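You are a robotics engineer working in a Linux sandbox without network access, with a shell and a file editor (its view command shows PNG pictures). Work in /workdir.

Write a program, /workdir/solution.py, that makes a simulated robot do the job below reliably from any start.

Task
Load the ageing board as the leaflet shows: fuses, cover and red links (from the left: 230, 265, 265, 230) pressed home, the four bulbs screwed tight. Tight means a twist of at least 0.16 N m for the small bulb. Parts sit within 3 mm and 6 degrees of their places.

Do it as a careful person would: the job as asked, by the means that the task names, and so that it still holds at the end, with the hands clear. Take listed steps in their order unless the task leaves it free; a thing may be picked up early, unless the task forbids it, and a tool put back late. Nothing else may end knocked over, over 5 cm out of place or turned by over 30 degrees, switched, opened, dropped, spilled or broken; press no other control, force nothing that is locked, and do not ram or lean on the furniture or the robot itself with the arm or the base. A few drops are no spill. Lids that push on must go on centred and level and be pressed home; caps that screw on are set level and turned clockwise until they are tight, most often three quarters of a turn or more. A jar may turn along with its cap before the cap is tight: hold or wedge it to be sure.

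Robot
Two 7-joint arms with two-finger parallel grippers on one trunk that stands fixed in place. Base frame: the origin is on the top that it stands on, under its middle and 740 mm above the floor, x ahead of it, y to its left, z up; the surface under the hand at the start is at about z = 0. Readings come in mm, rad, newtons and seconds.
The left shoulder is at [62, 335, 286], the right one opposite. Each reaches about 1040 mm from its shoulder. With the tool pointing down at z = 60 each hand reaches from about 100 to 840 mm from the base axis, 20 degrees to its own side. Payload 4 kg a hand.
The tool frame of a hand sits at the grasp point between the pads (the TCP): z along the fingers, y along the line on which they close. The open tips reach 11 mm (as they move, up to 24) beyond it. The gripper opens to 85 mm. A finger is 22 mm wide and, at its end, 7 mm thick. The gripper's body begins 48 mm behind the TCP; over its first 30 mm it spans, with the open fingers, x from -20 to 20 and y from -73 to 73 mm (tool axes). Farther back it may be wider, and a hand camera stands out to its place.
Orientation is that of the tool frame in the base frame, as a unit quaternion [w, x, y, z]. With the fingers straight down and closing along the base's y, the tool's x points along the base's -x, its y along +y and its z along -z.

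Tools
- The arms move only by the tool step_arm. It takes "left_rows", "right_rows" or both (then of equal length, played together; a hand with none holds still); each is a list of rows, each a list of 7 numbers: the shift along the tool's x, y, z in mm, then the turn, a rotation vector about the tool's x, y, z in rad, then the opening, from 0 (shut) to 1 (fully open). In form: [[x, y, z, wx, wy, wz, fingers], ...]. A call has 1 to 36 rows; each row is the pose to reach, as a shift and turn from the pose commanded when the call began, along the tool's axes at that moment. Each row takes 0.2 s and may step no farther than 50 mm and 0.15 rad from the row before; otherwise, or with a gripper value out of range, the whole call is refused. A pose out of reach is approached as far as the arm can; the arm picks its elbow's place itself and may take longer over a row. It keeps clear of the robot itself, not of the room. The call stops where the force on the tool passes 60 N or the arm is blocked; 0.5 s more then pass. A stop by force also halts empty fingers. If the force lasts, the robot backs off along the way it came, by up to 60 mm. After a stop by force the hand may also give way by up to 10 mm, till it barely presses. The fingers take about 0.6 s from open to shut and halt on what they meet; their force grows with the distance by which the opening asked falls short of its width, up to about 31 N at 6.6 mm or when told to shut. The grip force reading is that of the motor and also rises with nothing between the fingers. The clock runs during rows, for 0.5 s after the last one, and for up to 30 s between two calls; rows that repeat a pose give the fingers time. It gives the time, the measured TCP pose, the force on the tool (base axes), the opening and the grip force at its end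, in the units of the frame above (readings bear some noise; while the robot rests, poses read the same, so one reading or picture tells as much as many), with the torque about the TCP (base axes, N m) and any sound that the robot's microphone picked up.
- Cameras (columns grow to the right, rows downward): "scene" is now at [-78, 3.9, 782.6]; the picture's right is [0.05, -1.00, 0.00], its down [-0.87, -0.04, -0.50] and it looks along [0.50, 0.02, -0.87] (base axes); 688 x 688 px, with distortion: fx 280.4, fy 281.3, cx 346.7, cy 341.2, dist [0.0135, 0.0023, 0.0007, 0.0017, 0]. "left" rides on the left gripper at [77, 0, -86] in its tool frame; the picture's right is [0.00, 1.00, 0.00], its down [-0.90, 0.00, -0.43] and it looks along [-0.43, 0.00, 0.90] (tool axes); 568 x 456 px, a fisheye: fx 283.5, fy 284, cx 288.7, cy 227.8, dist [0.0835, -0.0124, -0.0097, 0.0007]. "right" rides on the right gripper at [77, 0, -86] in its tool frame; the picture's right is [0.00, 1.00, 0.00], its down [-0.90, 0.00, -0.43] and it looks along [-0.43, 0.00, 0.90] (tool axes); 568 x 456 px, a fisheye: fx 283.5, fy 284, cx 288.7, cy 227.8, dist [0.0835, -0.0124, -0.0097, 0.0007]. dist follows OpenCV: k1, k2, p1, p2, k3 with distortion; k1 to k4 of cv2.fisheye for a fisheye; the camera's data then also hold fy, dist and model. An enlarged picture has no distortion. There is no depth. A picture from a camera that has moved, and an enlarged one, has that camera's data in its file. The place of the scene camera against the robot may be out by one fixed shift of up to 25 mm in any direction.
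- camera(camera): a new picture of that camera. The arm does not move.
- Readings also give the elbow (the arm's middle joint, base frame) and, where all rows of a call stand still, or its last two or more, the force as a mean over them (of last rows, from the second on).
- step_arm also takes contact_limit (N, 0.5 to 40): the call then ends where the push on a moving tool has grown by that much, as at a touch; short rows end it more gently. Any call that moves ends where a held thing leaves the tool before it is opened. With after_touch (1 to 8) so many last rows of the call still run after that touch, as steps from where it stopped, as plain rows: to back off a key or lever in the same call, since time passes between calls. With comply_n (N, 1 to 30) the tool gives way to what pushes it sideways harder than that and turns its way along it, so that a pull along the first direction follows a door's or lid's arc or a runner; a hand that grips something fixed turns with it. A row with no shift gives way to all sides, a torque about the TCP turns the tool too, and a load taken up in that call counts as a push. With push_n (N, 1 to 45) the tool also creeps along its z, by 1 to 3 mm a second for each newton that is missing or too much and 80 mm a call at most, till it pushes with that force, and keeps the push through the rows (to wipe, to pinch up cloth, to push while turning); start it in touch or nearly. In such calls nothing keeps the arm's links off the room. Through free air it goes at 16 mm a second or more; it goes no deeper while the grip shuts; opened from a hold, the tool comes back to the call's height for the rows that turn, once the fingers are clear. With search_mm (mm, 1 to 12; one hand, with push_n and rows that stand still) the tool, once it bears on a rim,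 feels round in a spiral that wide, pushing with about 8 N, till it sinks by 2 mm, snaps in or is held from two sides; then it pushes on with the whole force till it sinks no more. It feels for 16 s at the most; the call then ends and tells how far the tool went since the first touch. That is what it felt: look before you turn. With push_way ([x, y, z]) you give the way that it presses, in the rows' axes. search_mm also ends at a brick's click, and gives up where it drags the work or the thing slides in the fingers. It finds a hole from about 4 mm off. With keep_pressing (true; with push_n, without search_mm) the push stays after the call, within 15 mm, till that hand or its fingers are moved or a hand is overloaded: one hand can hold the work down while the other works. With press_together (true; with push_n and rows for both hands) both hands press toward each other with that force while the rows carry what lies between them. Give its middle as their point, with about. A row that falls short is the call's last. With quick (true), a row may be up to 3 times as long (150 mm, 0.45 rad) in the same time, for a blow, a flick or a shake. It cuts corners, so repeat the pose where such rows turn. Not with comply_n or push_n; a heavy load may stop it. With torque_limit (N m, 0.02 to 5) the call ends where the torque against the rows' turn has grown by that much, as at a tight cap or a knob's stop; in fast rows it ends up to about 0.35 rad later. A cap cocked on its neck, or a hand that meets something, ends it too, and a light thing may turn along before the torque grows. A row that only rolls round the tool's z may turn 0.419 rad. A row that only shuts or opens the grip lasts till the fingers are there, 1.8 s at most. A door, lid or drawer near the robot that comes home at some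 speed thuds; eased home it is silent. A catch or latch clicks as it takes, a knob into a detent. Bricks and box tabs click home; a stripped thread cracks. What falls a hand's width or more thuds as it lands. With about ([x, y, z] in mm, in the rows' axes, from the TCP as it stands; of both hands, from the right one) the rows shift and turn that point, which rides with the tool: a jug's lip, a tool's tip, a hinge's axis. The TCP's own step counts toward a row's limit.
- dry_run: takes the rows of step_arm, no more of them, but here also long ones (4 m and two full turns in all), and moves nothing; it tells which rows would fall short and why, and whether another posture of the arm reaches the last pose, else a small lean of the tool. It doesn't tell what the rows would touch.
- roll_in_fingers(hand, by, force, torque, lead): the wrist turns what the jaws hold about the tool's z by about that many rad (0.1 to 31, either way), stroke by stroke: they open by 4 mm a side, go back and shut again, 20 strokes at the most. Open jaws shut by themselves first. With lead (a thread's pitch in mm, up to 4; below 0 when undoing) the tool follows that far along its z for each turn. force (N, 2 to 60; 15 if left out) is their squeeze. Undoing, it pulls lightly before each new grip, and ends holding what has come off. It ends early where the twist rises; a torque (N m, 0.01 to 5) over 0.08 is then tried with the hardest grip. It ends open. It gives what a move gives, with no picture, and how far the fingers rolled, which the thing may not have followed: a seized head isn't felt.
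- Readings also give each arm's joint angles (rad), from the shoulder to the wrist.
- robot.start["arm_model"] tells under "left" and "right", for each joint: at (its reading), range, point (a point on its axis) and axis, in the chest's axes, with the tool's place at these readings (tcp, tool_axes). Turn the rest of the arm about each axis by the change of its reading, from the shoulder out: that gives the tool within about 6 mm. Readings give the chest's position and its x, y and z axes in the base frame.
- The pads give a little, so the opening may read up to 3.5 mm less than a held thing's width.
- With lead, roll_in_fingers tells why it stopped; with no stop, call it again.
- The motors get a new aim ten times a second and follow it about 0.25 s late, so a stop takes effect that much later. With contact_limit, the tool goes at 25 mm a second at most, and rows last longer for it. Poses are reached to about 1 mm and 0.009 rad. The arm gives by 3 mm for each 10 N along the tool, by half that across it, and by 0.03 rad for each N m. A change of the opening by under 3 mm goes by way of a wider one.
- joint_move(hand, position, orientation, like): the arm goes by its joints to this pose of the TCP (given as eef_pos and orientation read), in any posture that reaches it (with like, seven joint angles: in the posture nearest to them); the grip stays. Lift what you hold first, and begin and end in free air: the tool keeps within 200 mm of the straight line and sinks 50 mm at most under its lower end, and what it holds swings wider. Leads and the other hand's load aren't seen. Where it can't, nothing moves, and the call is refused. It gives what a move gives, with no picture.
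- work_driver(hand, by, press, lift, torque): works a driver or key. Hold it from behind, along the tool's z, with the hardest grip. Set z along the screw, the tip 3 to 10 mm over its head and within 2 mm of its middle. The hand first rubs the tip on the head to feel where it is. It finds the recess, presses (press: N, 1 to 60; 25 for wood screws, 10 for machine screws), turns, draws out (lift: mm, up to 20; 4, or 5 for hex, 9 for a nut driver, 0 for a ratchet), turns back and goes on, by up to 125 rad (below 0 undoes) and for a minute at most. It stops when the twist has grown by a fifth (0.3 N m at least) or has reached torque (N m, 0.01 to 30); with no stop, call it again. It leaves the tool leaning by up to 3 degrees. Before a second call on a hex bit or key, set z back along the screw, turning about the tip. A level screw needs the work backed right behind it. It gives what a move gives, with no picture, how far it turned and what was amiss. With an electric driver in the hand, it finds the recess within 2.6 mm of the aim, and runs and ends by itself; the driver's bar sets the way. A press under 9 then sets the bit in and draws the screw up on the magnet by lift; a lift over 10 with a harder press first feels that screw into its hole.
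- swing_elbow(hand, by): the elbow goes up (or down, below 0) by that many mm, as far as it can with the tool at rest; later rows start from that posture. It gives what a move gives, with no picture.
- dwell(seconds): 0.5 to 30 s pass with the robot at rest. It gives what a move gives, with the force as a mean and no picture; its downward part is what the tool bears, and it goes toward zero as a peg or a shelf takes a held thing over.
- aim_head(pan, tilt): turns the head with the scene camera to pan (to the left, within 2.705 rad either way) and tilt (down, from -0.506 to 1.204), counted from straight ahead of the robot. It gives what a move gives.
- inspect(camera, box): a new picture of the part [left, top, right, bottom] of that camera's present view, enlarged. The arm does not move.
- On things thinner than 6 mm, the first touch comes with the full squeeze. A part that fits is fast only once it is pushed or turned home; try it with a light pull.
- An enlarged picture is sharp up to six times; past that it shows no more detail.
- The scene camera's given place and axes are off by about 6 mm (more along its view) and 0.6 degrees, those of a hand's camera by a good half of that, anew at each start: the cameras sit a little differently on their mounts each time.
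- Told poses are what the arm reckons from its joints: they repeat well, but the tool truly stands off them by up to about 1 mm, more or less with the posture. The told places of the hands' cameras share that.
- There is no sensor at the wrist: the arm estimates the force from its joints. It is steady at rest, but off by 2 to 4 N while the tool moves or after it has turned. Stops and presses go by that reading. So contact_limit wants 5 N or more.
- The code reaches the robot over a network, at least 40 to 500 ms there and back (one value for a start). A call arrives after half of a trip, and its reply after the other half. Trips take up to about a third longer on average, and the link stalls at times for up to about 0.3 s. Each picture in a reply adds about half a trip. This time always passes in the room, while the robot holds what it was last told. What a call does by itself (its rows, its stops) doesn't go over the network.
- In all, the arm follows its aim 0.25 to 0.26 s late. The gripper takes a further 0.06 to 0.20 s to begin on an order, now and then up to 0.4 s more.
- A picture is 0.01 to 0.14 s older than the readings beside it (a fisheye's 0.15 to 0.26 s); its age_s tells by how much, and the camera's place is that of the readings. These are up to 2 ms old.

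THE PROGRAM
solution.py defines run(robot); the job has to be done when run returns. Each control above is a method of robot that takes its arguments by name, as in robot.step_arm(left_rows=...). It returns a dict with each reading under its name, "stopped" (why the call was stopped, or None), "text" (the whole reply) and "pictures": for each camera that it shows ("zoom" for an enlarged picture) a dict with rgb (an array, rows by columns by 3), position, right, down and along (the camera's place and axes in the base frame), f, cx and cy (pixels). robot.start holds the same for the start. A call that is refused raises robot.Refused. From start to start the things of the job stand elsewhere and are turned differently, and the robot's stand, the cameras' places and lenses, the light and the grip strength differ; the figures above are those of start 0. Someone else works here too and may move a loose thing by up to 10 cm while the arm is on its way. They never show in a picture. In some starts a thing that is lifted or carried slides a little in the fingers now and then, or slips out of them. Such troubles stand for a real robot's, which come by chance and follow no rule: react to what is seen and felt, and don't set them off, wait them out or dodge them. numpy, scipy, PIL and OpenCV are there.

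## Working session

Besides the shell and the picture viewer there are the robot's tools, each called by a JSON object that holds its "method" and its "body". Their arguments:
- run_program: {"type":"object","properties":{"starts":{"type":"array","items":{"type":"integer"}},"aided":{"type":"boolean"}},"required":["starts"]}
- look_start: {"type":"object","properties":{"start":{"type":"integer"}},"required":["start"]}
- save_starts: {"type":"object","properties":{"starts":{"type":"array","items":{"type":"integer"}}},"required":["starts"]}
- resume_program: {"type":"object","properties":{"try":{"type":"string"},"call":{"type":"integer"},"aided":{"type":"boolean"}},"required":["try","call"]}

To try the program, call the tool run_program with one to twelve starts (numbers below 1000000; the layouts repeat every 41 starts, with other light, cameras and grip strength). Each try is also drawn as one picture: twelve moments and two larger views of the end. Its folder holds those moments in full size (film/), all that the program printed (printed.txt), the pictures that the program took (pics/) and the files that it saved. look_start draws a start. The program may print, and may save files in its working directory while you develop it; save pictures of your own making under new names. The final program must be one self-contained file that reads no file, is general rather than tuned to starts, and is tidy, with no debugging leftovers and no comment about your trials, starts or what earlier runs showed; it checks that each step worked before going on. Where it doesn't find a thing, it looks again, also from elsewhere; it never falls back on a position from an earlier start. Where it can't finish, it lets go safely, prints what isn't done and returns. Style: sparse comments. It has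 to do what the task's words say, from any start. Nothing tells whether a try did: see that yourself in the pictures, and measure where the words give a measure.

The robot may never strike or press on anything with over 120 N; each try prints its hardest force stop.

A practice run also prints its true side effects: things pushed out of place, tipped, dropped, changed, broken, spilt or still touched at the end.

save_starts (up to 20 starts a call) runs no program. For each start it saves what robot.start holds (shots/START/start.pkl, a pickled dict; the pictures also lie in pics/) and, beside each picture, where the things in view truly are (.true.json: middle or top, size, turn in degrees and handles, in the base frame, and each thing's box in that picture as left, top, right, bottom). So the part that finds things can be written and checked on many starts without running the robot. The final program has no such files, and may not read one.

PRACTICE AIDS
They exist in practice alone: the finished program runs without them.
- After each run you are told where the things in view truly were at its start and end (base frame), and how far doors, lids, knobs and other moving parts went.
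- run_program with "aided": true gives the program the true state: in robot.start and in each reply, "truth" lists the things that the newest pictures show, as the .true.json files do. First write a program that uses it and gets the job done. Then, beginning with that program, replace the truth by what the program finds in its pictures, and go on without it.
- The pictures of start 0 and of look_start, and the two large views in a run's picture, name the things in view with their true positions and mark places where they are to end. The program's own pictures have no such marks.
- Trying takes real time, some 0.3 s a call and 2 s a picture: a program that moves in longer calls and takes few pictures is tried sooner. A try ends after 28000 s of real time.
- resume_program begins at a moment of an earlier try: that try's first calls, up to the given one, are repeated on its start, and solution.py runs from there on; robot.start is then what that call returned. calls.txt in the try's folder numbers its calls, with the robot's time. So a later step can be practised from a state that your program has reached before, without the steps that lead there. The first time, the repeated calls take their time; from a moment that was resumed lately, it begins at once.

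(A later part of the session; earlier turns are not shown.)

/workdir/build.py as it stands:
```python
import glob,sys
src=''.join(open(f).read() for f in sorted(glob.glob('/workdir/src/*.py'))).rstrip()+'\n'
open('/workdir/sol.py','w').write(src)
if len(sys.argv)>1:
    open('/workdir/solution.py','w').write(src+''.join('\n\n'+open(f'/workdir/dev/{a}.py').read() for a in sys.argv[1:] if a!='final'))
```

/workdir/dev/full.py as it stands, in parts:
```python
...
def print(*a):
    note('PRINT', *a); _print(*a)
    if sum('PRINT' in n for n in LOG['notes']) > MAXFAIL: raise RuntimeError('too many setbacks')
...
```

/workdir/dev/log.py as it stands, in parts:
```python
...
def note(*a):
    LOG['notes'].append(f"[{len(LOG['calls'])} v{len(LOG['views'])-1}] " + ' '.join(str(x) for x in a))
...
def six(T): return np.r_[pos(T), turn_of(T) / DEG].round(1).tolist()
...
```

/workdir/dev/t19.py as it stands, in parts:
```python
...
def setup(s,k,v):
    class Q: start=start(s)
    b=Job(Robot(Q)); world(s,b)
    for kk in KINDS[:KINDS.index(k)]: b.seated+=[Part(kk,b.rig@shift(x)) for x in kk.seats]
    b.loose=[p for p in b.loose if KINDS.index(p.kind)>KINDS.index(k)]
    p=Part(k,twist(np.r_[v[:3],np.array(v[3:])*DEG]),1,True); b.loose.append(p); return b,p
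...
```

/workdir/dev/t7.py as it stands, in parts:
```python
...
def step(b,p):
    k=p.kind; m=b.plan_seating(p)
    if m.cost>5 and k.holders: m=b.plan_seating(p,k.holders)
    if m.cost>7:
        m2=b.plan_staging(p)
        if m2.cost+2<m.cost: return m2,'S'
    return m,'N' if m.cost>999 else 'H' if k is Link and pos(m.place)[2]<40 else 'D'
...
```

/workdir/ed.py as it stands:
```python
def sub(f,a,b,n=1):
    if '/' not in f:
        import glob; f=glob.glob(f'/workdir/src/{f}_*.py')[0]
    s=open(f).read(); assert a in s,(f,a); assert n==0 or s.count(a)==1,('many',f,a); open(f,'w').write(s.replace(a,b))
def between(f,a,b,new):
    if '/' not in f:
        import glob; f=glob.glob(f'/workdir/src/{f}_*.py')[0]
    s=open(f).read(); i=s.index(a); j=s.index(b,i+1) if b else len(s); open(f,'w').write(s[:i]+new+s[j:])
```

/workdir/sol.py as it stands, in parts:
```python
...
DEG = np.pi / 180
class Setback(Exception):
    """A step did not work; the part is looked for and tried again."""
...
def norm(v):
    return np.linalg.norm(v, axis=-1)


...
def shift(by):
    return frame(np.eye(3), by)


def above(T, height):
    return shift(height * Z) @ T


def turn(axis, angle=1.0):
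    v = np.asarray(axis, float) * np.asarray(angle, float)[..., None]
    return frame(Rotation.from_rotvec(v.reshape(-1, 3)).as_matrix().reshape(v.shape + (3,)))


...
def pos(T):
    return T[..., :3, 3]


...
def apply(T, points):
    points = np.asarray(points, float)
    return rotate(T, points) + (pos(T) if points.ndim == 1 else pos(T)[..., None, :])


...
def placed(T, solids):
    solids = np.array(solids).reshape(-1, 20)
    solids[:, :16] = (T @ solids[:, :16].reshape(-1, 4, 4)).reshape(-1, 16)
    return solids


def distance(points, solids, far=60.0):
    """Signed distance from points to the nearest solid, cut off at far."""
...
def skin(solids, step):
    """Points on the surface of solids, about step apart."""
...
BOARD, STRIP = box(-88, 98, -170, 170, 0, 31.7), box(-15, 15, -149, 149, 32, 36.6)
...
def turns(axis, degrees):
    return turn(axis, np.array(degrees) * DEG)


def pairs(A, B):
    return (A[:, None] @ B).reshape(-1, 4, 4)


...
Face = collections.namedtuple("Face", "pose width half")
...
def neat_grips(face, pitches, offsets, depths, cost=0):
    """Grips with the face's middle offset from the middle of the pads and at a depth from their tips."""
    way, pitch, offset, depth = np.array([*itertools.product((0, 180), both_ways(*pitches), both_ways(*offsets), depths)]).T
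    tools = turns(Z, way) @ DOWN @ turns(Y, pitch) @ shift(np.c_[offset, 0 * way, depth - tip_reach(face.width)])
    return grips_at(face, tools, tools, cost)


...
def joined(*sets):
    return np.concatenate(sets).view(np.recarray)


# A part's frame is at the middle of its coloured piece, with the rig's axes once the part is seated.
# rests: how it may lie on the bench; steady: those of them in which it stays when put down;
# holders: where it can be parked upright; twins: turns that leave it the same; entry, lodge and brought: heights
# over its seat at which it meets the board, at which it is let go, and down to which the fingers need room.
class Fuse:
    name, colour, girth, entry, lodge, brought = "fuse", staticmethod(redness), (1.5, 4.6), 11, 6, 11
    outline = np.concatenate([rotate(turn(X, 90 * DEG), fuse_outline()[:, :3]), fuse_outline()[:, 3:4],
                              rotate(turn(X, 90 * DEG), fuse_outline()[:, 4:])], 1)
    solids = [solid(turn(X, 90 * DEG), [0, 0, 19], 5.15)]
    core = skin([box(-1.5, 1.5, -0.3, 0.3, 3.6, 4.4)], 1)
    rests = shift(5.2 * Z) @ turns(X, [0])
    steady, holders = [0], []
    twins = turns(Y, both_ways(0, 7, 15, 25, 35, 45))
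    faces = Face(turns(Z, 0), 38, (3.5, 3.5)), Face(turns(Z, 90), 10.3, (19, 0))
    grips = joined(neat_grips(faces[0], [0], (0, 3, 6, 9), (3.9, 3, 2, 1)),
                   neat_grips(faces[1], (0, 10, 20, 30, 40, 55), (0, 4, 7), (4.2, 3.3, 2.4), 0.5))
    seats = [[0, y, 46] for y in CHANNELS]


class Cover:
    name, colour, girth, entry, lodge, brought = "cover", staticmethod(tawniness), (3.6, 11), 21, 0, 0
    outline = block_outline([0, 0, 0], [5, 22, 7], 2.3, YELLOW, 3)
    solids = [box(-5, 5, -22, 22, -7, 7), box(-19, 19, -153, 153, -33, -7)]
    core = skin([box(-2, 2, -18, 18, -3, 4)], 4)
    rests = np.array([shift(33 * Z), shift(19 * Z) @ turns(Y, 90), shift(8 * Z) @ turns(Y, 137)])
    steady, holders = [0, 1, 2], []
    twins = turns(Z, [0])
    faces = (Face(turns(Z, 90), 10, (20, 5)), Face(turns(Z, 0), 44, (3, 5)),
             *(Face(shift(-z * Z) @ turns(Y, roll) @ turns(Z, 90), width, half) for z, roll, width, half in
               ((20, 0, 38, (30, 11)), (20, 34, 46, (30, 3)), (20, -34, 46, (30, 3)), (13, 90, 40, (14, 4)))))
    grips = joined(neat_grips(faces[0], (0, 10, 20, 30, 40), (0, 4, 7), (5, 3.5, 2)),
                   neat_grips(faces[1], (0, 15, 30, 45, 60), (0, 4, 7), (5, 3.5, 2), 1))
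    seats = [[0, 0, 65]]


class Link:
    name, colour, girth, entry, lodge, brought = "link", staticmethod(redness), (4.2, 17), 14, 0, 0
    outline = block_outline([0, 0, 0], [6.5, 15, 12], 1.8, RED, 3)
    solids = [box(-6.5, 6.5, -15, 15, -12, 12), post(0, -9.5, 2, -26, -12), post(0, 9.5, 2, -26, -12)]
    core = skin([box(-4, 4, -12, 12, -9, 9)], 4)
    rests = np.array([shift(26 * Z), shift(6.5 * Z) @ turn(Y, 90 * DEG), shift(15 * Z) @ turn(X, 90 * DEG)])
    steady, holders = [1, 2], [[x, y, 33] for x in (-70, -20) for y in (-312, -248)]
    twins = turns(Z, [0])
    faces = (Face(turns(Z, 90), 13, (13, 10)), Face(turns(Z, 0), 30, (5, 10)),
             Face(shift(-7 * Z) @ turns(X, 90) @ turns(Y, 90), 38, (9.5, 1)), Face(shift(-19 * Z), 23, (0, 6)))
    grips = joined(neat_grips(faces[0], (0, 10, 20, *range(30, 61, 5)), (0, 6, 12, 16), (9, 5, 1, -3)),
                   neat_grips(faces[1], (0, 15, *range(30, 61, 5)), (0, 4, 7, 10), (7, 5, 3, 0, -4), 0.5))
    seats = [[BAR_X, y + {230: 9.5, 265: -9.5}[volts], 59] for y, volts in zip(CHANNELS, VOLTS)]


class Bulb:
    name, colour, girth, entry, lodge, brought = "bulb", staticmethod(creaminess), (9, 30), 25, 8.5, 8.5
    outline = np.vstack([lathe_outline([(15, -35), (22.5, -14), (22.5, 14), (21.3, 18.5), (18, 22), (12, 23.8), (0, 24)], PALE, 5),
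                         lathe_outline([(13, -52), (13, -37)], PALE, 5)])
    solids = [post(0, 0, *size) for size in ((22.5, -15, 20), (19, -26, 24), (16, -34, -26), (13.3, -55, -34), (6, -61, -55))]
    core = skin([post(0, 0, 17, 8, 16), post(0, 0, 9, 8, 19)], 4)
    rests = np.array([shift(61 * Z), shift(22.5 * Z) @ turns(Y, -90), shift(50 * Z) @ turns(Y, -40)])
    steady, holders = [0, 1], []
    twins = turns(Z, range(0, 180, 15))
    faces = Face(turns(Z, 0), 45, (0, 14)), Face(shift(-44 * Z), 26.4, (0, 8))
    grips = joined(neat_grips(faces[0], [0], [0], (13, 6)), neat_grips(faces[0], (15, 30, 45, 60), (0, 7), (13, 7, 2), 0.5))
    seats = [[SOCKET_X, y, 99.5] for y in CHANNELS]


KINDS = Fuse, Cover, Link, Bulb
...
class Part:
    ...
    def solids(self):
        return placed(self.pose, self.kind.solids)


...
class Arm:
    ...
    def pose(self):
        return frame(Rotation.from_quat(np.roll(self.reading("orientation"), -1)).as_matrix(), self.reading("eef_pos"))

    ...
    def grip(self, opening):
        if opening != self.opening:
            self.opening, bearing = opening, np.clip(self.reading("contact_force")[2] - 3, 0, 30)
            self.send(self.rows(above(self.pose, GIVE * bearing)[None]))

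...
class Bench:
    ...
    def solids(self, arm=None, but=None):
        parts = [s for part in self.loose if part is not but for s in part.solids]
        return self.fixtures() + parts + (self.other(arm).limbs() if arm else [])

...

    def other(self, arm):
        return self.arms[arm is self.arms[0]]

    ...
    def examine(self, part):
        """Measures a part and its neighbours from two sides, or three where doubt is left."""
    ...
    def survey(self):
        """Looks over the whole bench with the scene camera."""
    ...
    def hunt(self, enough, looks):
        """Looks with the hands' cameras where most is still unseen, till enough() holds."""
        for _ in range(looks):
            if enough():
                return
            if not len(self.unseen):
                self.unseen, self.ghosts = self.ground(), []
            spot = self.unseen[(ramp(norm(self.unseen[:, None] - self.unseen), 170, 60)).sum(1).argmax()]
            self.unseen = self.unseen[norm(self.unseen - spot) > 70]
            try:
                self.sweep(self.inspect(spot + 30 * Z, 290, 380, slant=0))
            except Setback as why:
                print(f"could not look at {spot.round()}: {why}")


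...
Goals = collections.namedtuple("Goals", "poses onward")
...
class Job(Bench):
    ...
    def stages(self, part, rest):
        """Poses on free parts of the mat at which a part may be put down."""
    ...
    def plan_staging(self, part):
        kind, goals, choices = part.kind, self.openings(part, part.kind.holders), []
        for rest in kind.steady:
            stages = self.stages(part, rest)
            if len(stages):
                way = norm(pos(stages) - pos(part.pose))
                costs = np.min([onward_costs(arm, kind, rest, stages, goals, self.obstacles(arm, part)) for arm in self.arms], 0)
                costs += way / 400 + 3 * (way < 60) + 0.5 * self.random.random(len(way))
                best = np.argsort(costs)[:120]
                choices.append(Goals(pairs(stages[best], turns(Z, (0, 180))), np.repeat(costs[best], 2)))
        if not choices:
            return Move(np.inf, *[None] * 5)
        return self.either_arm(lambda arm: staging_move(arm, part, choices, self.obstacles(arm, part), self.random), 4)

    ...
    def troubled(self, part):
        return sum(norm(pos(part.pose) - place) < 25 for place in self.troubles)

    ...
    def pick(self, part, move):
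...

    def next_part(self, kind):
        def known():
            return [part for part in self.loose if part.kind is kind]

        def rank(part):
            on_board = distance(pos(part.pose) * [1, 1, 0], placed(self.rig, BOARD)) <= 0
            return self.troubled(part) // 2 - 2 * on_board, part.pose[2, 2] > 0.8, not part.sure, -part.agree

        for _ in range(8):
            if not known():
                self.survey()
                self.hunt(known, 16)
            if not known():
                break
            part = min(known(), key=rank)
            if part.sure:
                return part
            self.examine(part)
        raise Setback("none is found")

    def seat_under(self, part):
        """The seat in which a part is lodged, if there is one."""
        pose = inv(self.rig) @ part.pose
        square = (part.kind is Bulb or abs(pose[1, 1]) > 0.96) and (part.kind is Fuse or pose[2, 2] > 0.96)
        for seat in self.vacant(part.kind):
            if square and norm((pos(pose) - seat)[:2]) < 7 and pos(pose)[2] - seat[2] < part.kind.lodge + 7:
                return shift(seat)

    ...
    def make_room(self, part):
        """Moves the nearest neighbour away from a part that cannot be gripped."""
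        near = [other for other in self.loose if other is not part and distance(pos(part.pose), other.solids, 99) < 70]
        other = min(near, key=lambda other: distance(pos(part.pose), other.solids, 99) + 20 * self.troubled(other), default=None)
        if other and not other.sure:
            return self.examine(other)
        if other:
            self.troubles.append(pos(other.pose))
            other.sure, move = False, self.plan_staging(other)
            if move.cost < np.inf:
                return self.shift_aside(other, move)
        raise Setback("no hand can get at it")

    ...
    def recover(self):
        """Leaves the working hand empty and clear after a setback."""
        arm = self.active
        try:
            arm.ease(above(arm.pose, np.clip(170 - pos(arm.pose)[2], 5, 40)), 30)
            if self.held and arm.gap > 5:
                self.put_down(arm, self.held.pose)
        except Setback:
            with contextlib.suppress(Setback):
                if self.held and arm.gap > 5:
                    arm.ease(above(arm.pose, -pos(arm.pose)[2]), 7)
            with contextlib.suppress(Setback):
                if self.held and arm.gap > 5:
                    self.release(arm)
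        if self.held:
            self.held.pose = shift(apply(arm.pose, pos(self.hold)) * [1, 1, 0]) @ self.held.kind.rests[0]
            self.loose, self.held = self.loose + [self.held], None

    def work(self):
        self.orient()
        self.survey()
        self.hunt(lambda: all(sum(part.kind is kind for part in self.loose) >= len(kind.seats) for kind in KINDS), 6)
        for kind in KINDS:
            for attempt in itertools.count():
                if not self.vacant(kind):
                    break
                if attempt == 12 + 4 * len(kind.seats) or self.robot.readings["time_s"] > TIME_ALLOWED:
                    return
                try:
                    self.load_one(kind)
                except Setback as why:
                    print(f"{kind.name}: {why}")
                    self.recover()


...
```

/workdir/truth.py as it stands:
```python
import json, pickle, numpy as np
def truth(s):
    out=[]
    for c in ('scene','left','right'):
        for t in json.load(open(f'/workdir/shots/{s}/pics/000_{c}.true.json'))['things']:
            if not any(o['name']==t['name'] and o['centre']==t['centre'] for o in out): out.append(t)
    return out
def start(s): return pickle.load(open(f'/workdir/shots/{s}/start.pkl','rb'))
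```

```bash
cd /workdir && cat dev/t19.py
```

```text
from t7 import *
CASES={'a':(20,Link,[265.1,-307.7,12.5,26.2,87.2,-26.2]),'b':(25,Link,[354.7,-275.3,18.8,-89.7,33.3,67.7]),'c':(34,Link,[21.7,-237.6,26,0,0,89.1]),
 'd':(34,Link,[253,-215,64.5,0,90,0]),'e':(33,Fuse,[167.2,308.8,5.2,0,0,118.1]),'f':(25,Fuse,[482,-409,5.2,0,0,92])}
def setup(s,k,v):
    class Q: start=start(s)
    b=Job(Robot(Q)); world(s,b)
    for kk in KINDS[:KINDS.index(k)]: b.seated+=[Part(kk,b.rig@shift(x)) for x in kk.seats]
    b.loose=[p for p in b.loose if KINDS.index(p.kind)>KINDS.index(k)]
    p=Part(k,twist(np.r_[v[:3],np.array(v[3:])*DEG]),1,True); b.loose.append(p); return b,p
def one(a):
    c,seed=a; b,p=setup(*CASES[c]); b.random=np.random.default_rng(seed); t=time.time(); m=b.plan_staging(p)
    if m.cost>999: return f'{c}:NONE t{time.time()-t:.0f}'
    lean=[int(np.arccos(-T[2,2].clip(-1,1))/DEG+.5) for T in(m.pick@m.grip.aim,m.place@m.grip.tool)]
    return f"{c}:{m.arm.name[0]}{m.grip.width:.0f} {lean[0]}/{lean[1]} g{m.grip.cost:.1f} ={m.cost:.0f} t{time.time()-t:.0f}"
if __name__=='__main__':
    import multiprocessing as mp
    for c in sys.argv[1]: print(' | '.join(mp.Pool(2).map(one,[(c,i) for i in range(int(sys.argv[2]))],1)),flush=True)
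```

```bash
cd /workdir/dev && cat > t26.py <<'E'
from t19 import *
def one(a):
    s,x,y,yaw,rest=a; b,p=setup(s,Cover,[0]*6); p.pose=b.rig@shift([x,y,0])@turn(Z,yaw*DEG)@Cover.rests[rest]; out=f'{a} clear {distance(skin(p.solids,5)+5*Z,b.solids(but=p)).min():.0f} '
    for n in range(3):
        t=time.time()
        try: m,d=step(b,p)
        except Exception as e: return out+repr(e)
        if m.cost>999: return out+'NONE'
        lean=[int(np.arccos(-T[2,2].clip(-1,1))/DEG+.5) for T in(m.pick@m.grip.aim,m.place@m.grip.tool)]
        out+=f" | {d}{m.arm.name[0]}{m.grip.width:.0f} {lean[0]}/{lean[1]} g{m.grip.cost:.1f} ={m.cost:.0f} up{m.place[2,2]:.1f} t{time.time()-t:.0f}"; p.pose=m.place
        if d=='D': break
    return out
if __name__=='__main__':
    import multiprocessing as mp
    C=[(37,-60,470,0,2),(37,-60,470,90,2),(37,-60,470,270,2),(2,150,0,0,2),(2,150,0,180,2),(2,-150,0,0,2),(2,-150,0,180,2),(2,150,0,0,1),(2,150,0,180,1),(2,-150,0,0,1),(2,-150,0,180,1),(37,-60,470,90,1),(37,-60,470,270,1)]
    for r in mp.Pool(2).imap(one,C): print(r,flush=True)
E
timeout 560 python3 t26.py
```

```text
(37, -60, 470, 0, 2) clear -6  | Sl46 8/9 g1.0 =22 up-0.7 t11 | Sl46 6/9 g1.1 =22 up-0.7 t14 | Sl46 7/9 g1.0 =22 up-0.7 t15
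(37, -60, 470, 90, 2) clear 4  | Sl46 8/9 g1.0 =22 up-0.7 t13 | Sl46 8/9 g1.0 =22 up-0.7 t12 | Sl46 8/9 g1.0 =22 up-0.7 t17
(37, -60, 470, 270, 2) clear 4  | Sl46 8/9 g1.0 =22 up-0.7 t14 | Sl46 7/9 g1.0 =22 up-0.7 t12 | Sl46 7/9 g1.0 =22 up-0.7 t12
(2, 150, 0, 0, 2) clear -6  | Sl46 7/11 g3.2 =28 up-0.7 t18 | Sl46 7/9 g1.0 =22 up-0.7 t16 | Sl40 30/5 g6.1 =14 up0.0 t20
(2, 150, 0, 180, 2) clear 4  | Sl46 10/10 g3.1 =24 up-0.7 t19 | Sl46 7/9 g1.0 =22 up-0.7 t17 | Sl40 30/3 g6.4 =15 up0.0 t16
(2, -150, 0, 0, 2) clear 4  | Sr46 28/29 g1.3 =27 up-0.7 t16 | Sl46 7/9 g1.0 =22 up-0.7 t17 | Sl46 7/9 g1.0 =22 up-0.7 t17
(2, -150, 0, 180, 2) clear 4  | Sr46 8/10 g1.0 =23 up-0.7 t17 | Sl46 22/22 g1.1 =24 up-0.7 t16 | Sl46 8/9 g1.0 =22 up-0.7 t18
(2, 150, 0, 0, 1) clear -6  | Sl44 1/0 g1.7 =8 up0.0 t21 | Dr44 45/45 g1.7 =5 up1.0 t1
(2, 150, 0, 180, 1) clear 5  | Sl44 0/0 g1.8 =7 up0.0 t16 | Dr44 45/45 g1.7 =5 up1.0 t1
(2, -150, 0, 0, 1) clear 5  | Sl44 23/23 g1.7 =9 up0.0 t17 | Dr44 45/45 g1.7 =5 up1.0 t1
(2, -150, 0, 180, 1) clear 5  | Sl40 2/1 g1.0 =7 up0.0 t14 | Dr44 45/45 g1.7 =5 up1.0 t1
(37, -60, 470, 90, 1) clear 5  | Sl40 0/0 g1.0 =7 up0.0 t13 | Dl44 45/45 g1.7 =6 up1.0 t0
(37, -60, 470, 270, 1) clear 5  | Sl40 0/0 g1.0 =8 up0.0 t12 | Dl44 45/45 g1.7 =6 up1.0 t0
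```

```bash
cd /workdir && cat > e_tmp.py <<'E'
from ed import *
sub('e','''# rests: how it may lie on the bench; steady: those of them in which it stays when put down;
# holders: where''','''# rests: how it may lie on the bench; steady: those in which it can be put down, with the tilt to let go at;
# holders: where''')
sub('e','steady, holders = [0], []','steady, holders = [(0, 0)], []')
sub('e','steady, holders = [0, 1, 2], []','steady, holders = [(0, 0), (1, 0), (1, 16)], []')
sub('e','steady, holders = [1, 2], [[','steady, holders = [(1, 0), (2, 0)], [[')
sub('e','steady, holders = [0, 1], []','steady, holders = [(0, 0), (1, 0)], []')
sub('i','''        for rest in kind.steady:
''','''        for rest, tilt in kind.steady:
''')
sub('i','''                best = np.argsort(costs)[:120]
                choices.append(Goals(pairs(stages[best], turns(Z, (0, 180))), np.repeat(costs[best], 2)))
''','''                best = np.argsort(costs)[:120]
                poses = pairs(stages[best] @ turns(Y, tilt), turns(Z, (0, 180)))
                sunk = -skin(placed(poses[0], kind.solids), 20)[:, 2].min(initial=0)
                choices.append(Goals(above(poses, sunk), np.repeat(costs[best], 2)))
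''')
sub('g','''        """Looks with the hands' cameras where most is still unseen, till enough() holds."""
        for _ in range(looks):
            if enough():
                return
''','''        """Looks with the hands' cameras where most is still unseen, till enough() holds."""
        for _ in range(looks):
            if enough():
                return
''')
between('i','    def next_part(','    def seat_under(','''    def on_board(self, part):
        return distance(pos(part.pose) * [1, 1, 0], placed(self.rig, BOARD)) <= 0

    def next_part(self, kind):
        """The part of a kind to take next, measured from close by."""
        def rank(part):
            return self.troubled(part) // 2 - 2 * self.on_board(part), part.pose[2, 2] > 0.8, not part.sure, -part.agree

        def measured():
            for _ in range(6):
                part = min((part for part in self.loose if part.kind is kind), key=rank, default=None)
                if part is None or part.sure:
                    return part
                self.troubles.append(pos(part.pose))
                self.examine(part)
                self.troubles.pop()

        for part in self.loose[:]:
            if part in self.loose and not part.sure and self.on_board(part):
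                with contextlib.suppress(Setback):
                    self.examine(part)
        if not measured():
            self.survey()
            self.hunt(measured, 16)
        part = measured()
        if not part:
            raise Setback("none is found")
        return part

''')
between('i','''        if self.held:
            self.held.pose = shift(''','    def work(','''        if self.held:
            self.look_for(Part(self.held.kind, shift(apply(arm.pose, pos(self.hold)) * [1, 1, 0]) @ self.held.kind.rests[0]))

    def look_for(self, lost):
        """Looks for a part where it fell, and over the whole bench if it is not there."""
        self.loose, self.held = self.loose + [lost], None
        count = self.count(lost.kind)
        with contextlib.suppress(Setback):
            self.examine(lost)
            if self.count(lost.kind) < count:
                self.survey()

''')
sub('i','''all(sum(part.kind is kind for part in self.loose) >= len(kind.seats) for kind in KINDS)''','''all(self.count(kind) >= len(kind.seats) for kind in KINDS)''')
sub('g','''    def other(self, arm):''','''    def count(self, kind):
        return sum(part.kind is kind for part in self.loose)

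    def other(self, arm):''')
sub('i','''        near = [other for other in self.loose if other is not part and distance(pos(part.pose), other.solids, 99) < 70]
''','''        near = [other for other in self.loose if other is not part
                and (distance(pos(part.pose), other.solids, 99) < 70 or self.on_board(other))]
''')
sub('i','"""Moves the nearest neighbour away from a part that cannot be gripped."""','"""Moves away what may be in the way of a part, where it lies or on the board."""')
E
python3 e_tmp.py; python3 build.py; cd dev; timeout 560 python3 t26.py
```

```text
(37, -60, 470, 0, 2) clear -6  | Sl46 8/40 g1.1 =24 up-0.3 t11 | Sl44 2/2 g2.3 =11 up-0.3 t20 | Dl44 61/45 g1.8 =8 up1.0 t14
(37, -60, 470, 90, 2) clear 4  | Sl40 30/1 g6.5 =16 up0.0 t15 | Dl44 45/45 g1.7 =6 up1.0 t0
(37, -60, 470, 270, 2) clear 4  | Sl46 9/40 g1.1 =24 up-0.3 t12 | Sl44 1/1 g2.0 =10 up-0.3 t19 | Dl44 61/45 g1.8 =8 up1.0 t14
(2, 150, 0, 0, 2) clear -6 NONE
(2, 150, 0, 180, 2) clear 4  | Sl46 9/40 g3.0 =11 up-0.3 t17 | Sl40 15/1 g1.0 =9 up0.0 t21 | Dr44 45/45 g1.7 =5 up1.0 t1
(2, -150, 0, 0, 2) clear 4  | Sr46 16/42 g2.8 =28 up-0.3 t13 | Sl44 17/1 g1.8 =8 up0.0 t18 | Dr44 45/45 g1.7 =5 up1.0 t1
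(2, -150, 0, 180, 2) clear 4  | Sl46 9/40 g1.1 =9 up-0.3 t15 | Sl40 15/1 g1.0 =9 up0.0 t18 | Dr44 45/45 g1.7 =5 up1.0 t1
(2, 150, 0, 0, 1) clear -6  | Sl44 0/0 g1.7 =8 up0.0 t20 | Dr44 45/45 g1.7 =5 up1.0 t1
(2, 150, 0, 180, 1) clear 5  | Sl44 1/1 g1.9 =7 up0.0 t18 | Dr44 45/45 g1.7 =5 up1.0 t1
(2, -150, 0, 0, 1) clear 5  | Sl44 22/22 g1.8 =9 up0.0 t17 | Dr44 45/45 g1.7 =5 up1.0 t1
(2, -150, 0, 180, 1) clear 5  | Sl40 2/1 g1.0 =7 up0.0 t14 | Dr44 45/45 g1.7 =5 up1.0 t1
(37, -60, 470, 90, 1) clear 5  | Sl40 0/0 g1.0 =7 up0.0 t13 | Dl44 45/45 g1.7 =6 up1.0 t0
(37, -60, 470, 270, 1) clear 5  | Sl40 0/0 g1.0 =8 up0.0 t11 | Dl44 45/45 g1.7 =6 up1.0 t0
```

```bash
cd /workdir && cat > e_tmp.py <<'E'
from ed import *
between('e','''             *(Face(shift(-z * Z) @ turns(Y, roll)''','''    grips = joined(neat_grips(faces[0], (0, 10, 20, 30, 40), (0, 4, 7), (5, 3.5, 2)),''','''             *(Face(shift(-20 * Z) @ turns(Y, roll) @ turns(Z, 90), width, (30, half))
               for roll, width, half in ((0, 38, 11), (34, 46, 3), (-34, 46, 3))))
''')
sub('i','costs += way / 400 + 3 * (way < 60)','costs += tilt / 8 + way / 400 + 3 * (way < 60)')
E
python3 e_tmp.py
cat > dev/drop.py <<'E'
MAXFAIL = 24
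DROP = {}
_carry, _follow = Job.carry, Arm.follow
def carry(self, arm, goal):
    rng = DROP.setdefault('rng', np.random.default_rng(int(self.robot.start['pictures']['scene']['rgb'].sum())))
    DROP['now'] = DROP.get('n', 0) < 6 and rng.random() < {Fuse: .22, Cover: .55, Link: .25, Bulb: .25}[self.held.kind]
    DROP['kind'] = self.held.kind
    try: _carry(self, arm, goal)
    finally: DROP['now'] = False
def follow(self, poses, **k):
    if not DROP.get('now'): return _follow(self, poses, **k)
    DROP['now'] = False; DROP['n'] = DROP.get('n', 0) + 1
    gone = np.r_[0, np.cumsum(norm(np.diff(pos(poses), axis=0)))]
    _follow(self, poses[:max(2, np.searchsorted(gone, gone[-1] * DROP['rng'].uniform(.1, 1)))], **k)
    note('DROP', DROP['kind'].name, six(self.pose))
    self.grip(self.gap + 12); self.grip(0)
    raise Setback('DROPPED')
Job.carry, Arm.follow = carry, follow
E
python3 build.py log full drop; cd dev; K=c timeout 500 python3 t7.py | tr '\n' ' '
```

```text
0 [295, -30]:  t0  1 [295, 70]:  t0  2 [295, 20]:  t0  3 [295, -30]:  t0  4 [295, 20]:  t0  5 [295, -30]:  t0  6 [245, 520]:  t0 [0, 0, 0, 2] 7 [245, 220]:  t0 [2, 0, 0, 0] 8 [295, -30]:  t0  9 [295, -80]:  t0  10 [295, 70]:  t0  11 [295, 70]:  t0  12 [245, -80]:  t0  13 [245, 20]:  t0  14 [295, 570]:  t0  15 [295, 170]:  t0  16 [295, 170]:  t0  17 [295, 70]:  t0  18 [245, -80]:  t0  19 [295, 70]:  t0  20 [245, -30]:  t0  21 [245, -80]:  t0  22 [295, -30]:  t0  23 [295, 20]:  t0  24 [245, 220]:  t0 [2, 0, 0, 0] 25 [295, -30]:  t0  26 [245, -80]:  t0  27 [295, -80]:  t0  28 [295, 70]:  t0  29 [295, -30]:  t1  30 [295, -30]:  t0  31 [295, -30]:  t0  32 [295, -30]:  t0  33 [295, 470]:  t0  34 [245, -80]:  t0  35 [295, 370]:  t0  36 [295, 470]:  t0  37 [295, 370]:  t0  38 [295, 370]:  t0  39 [295, 170]:  t0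  40 [295, -30]:  t0  
```

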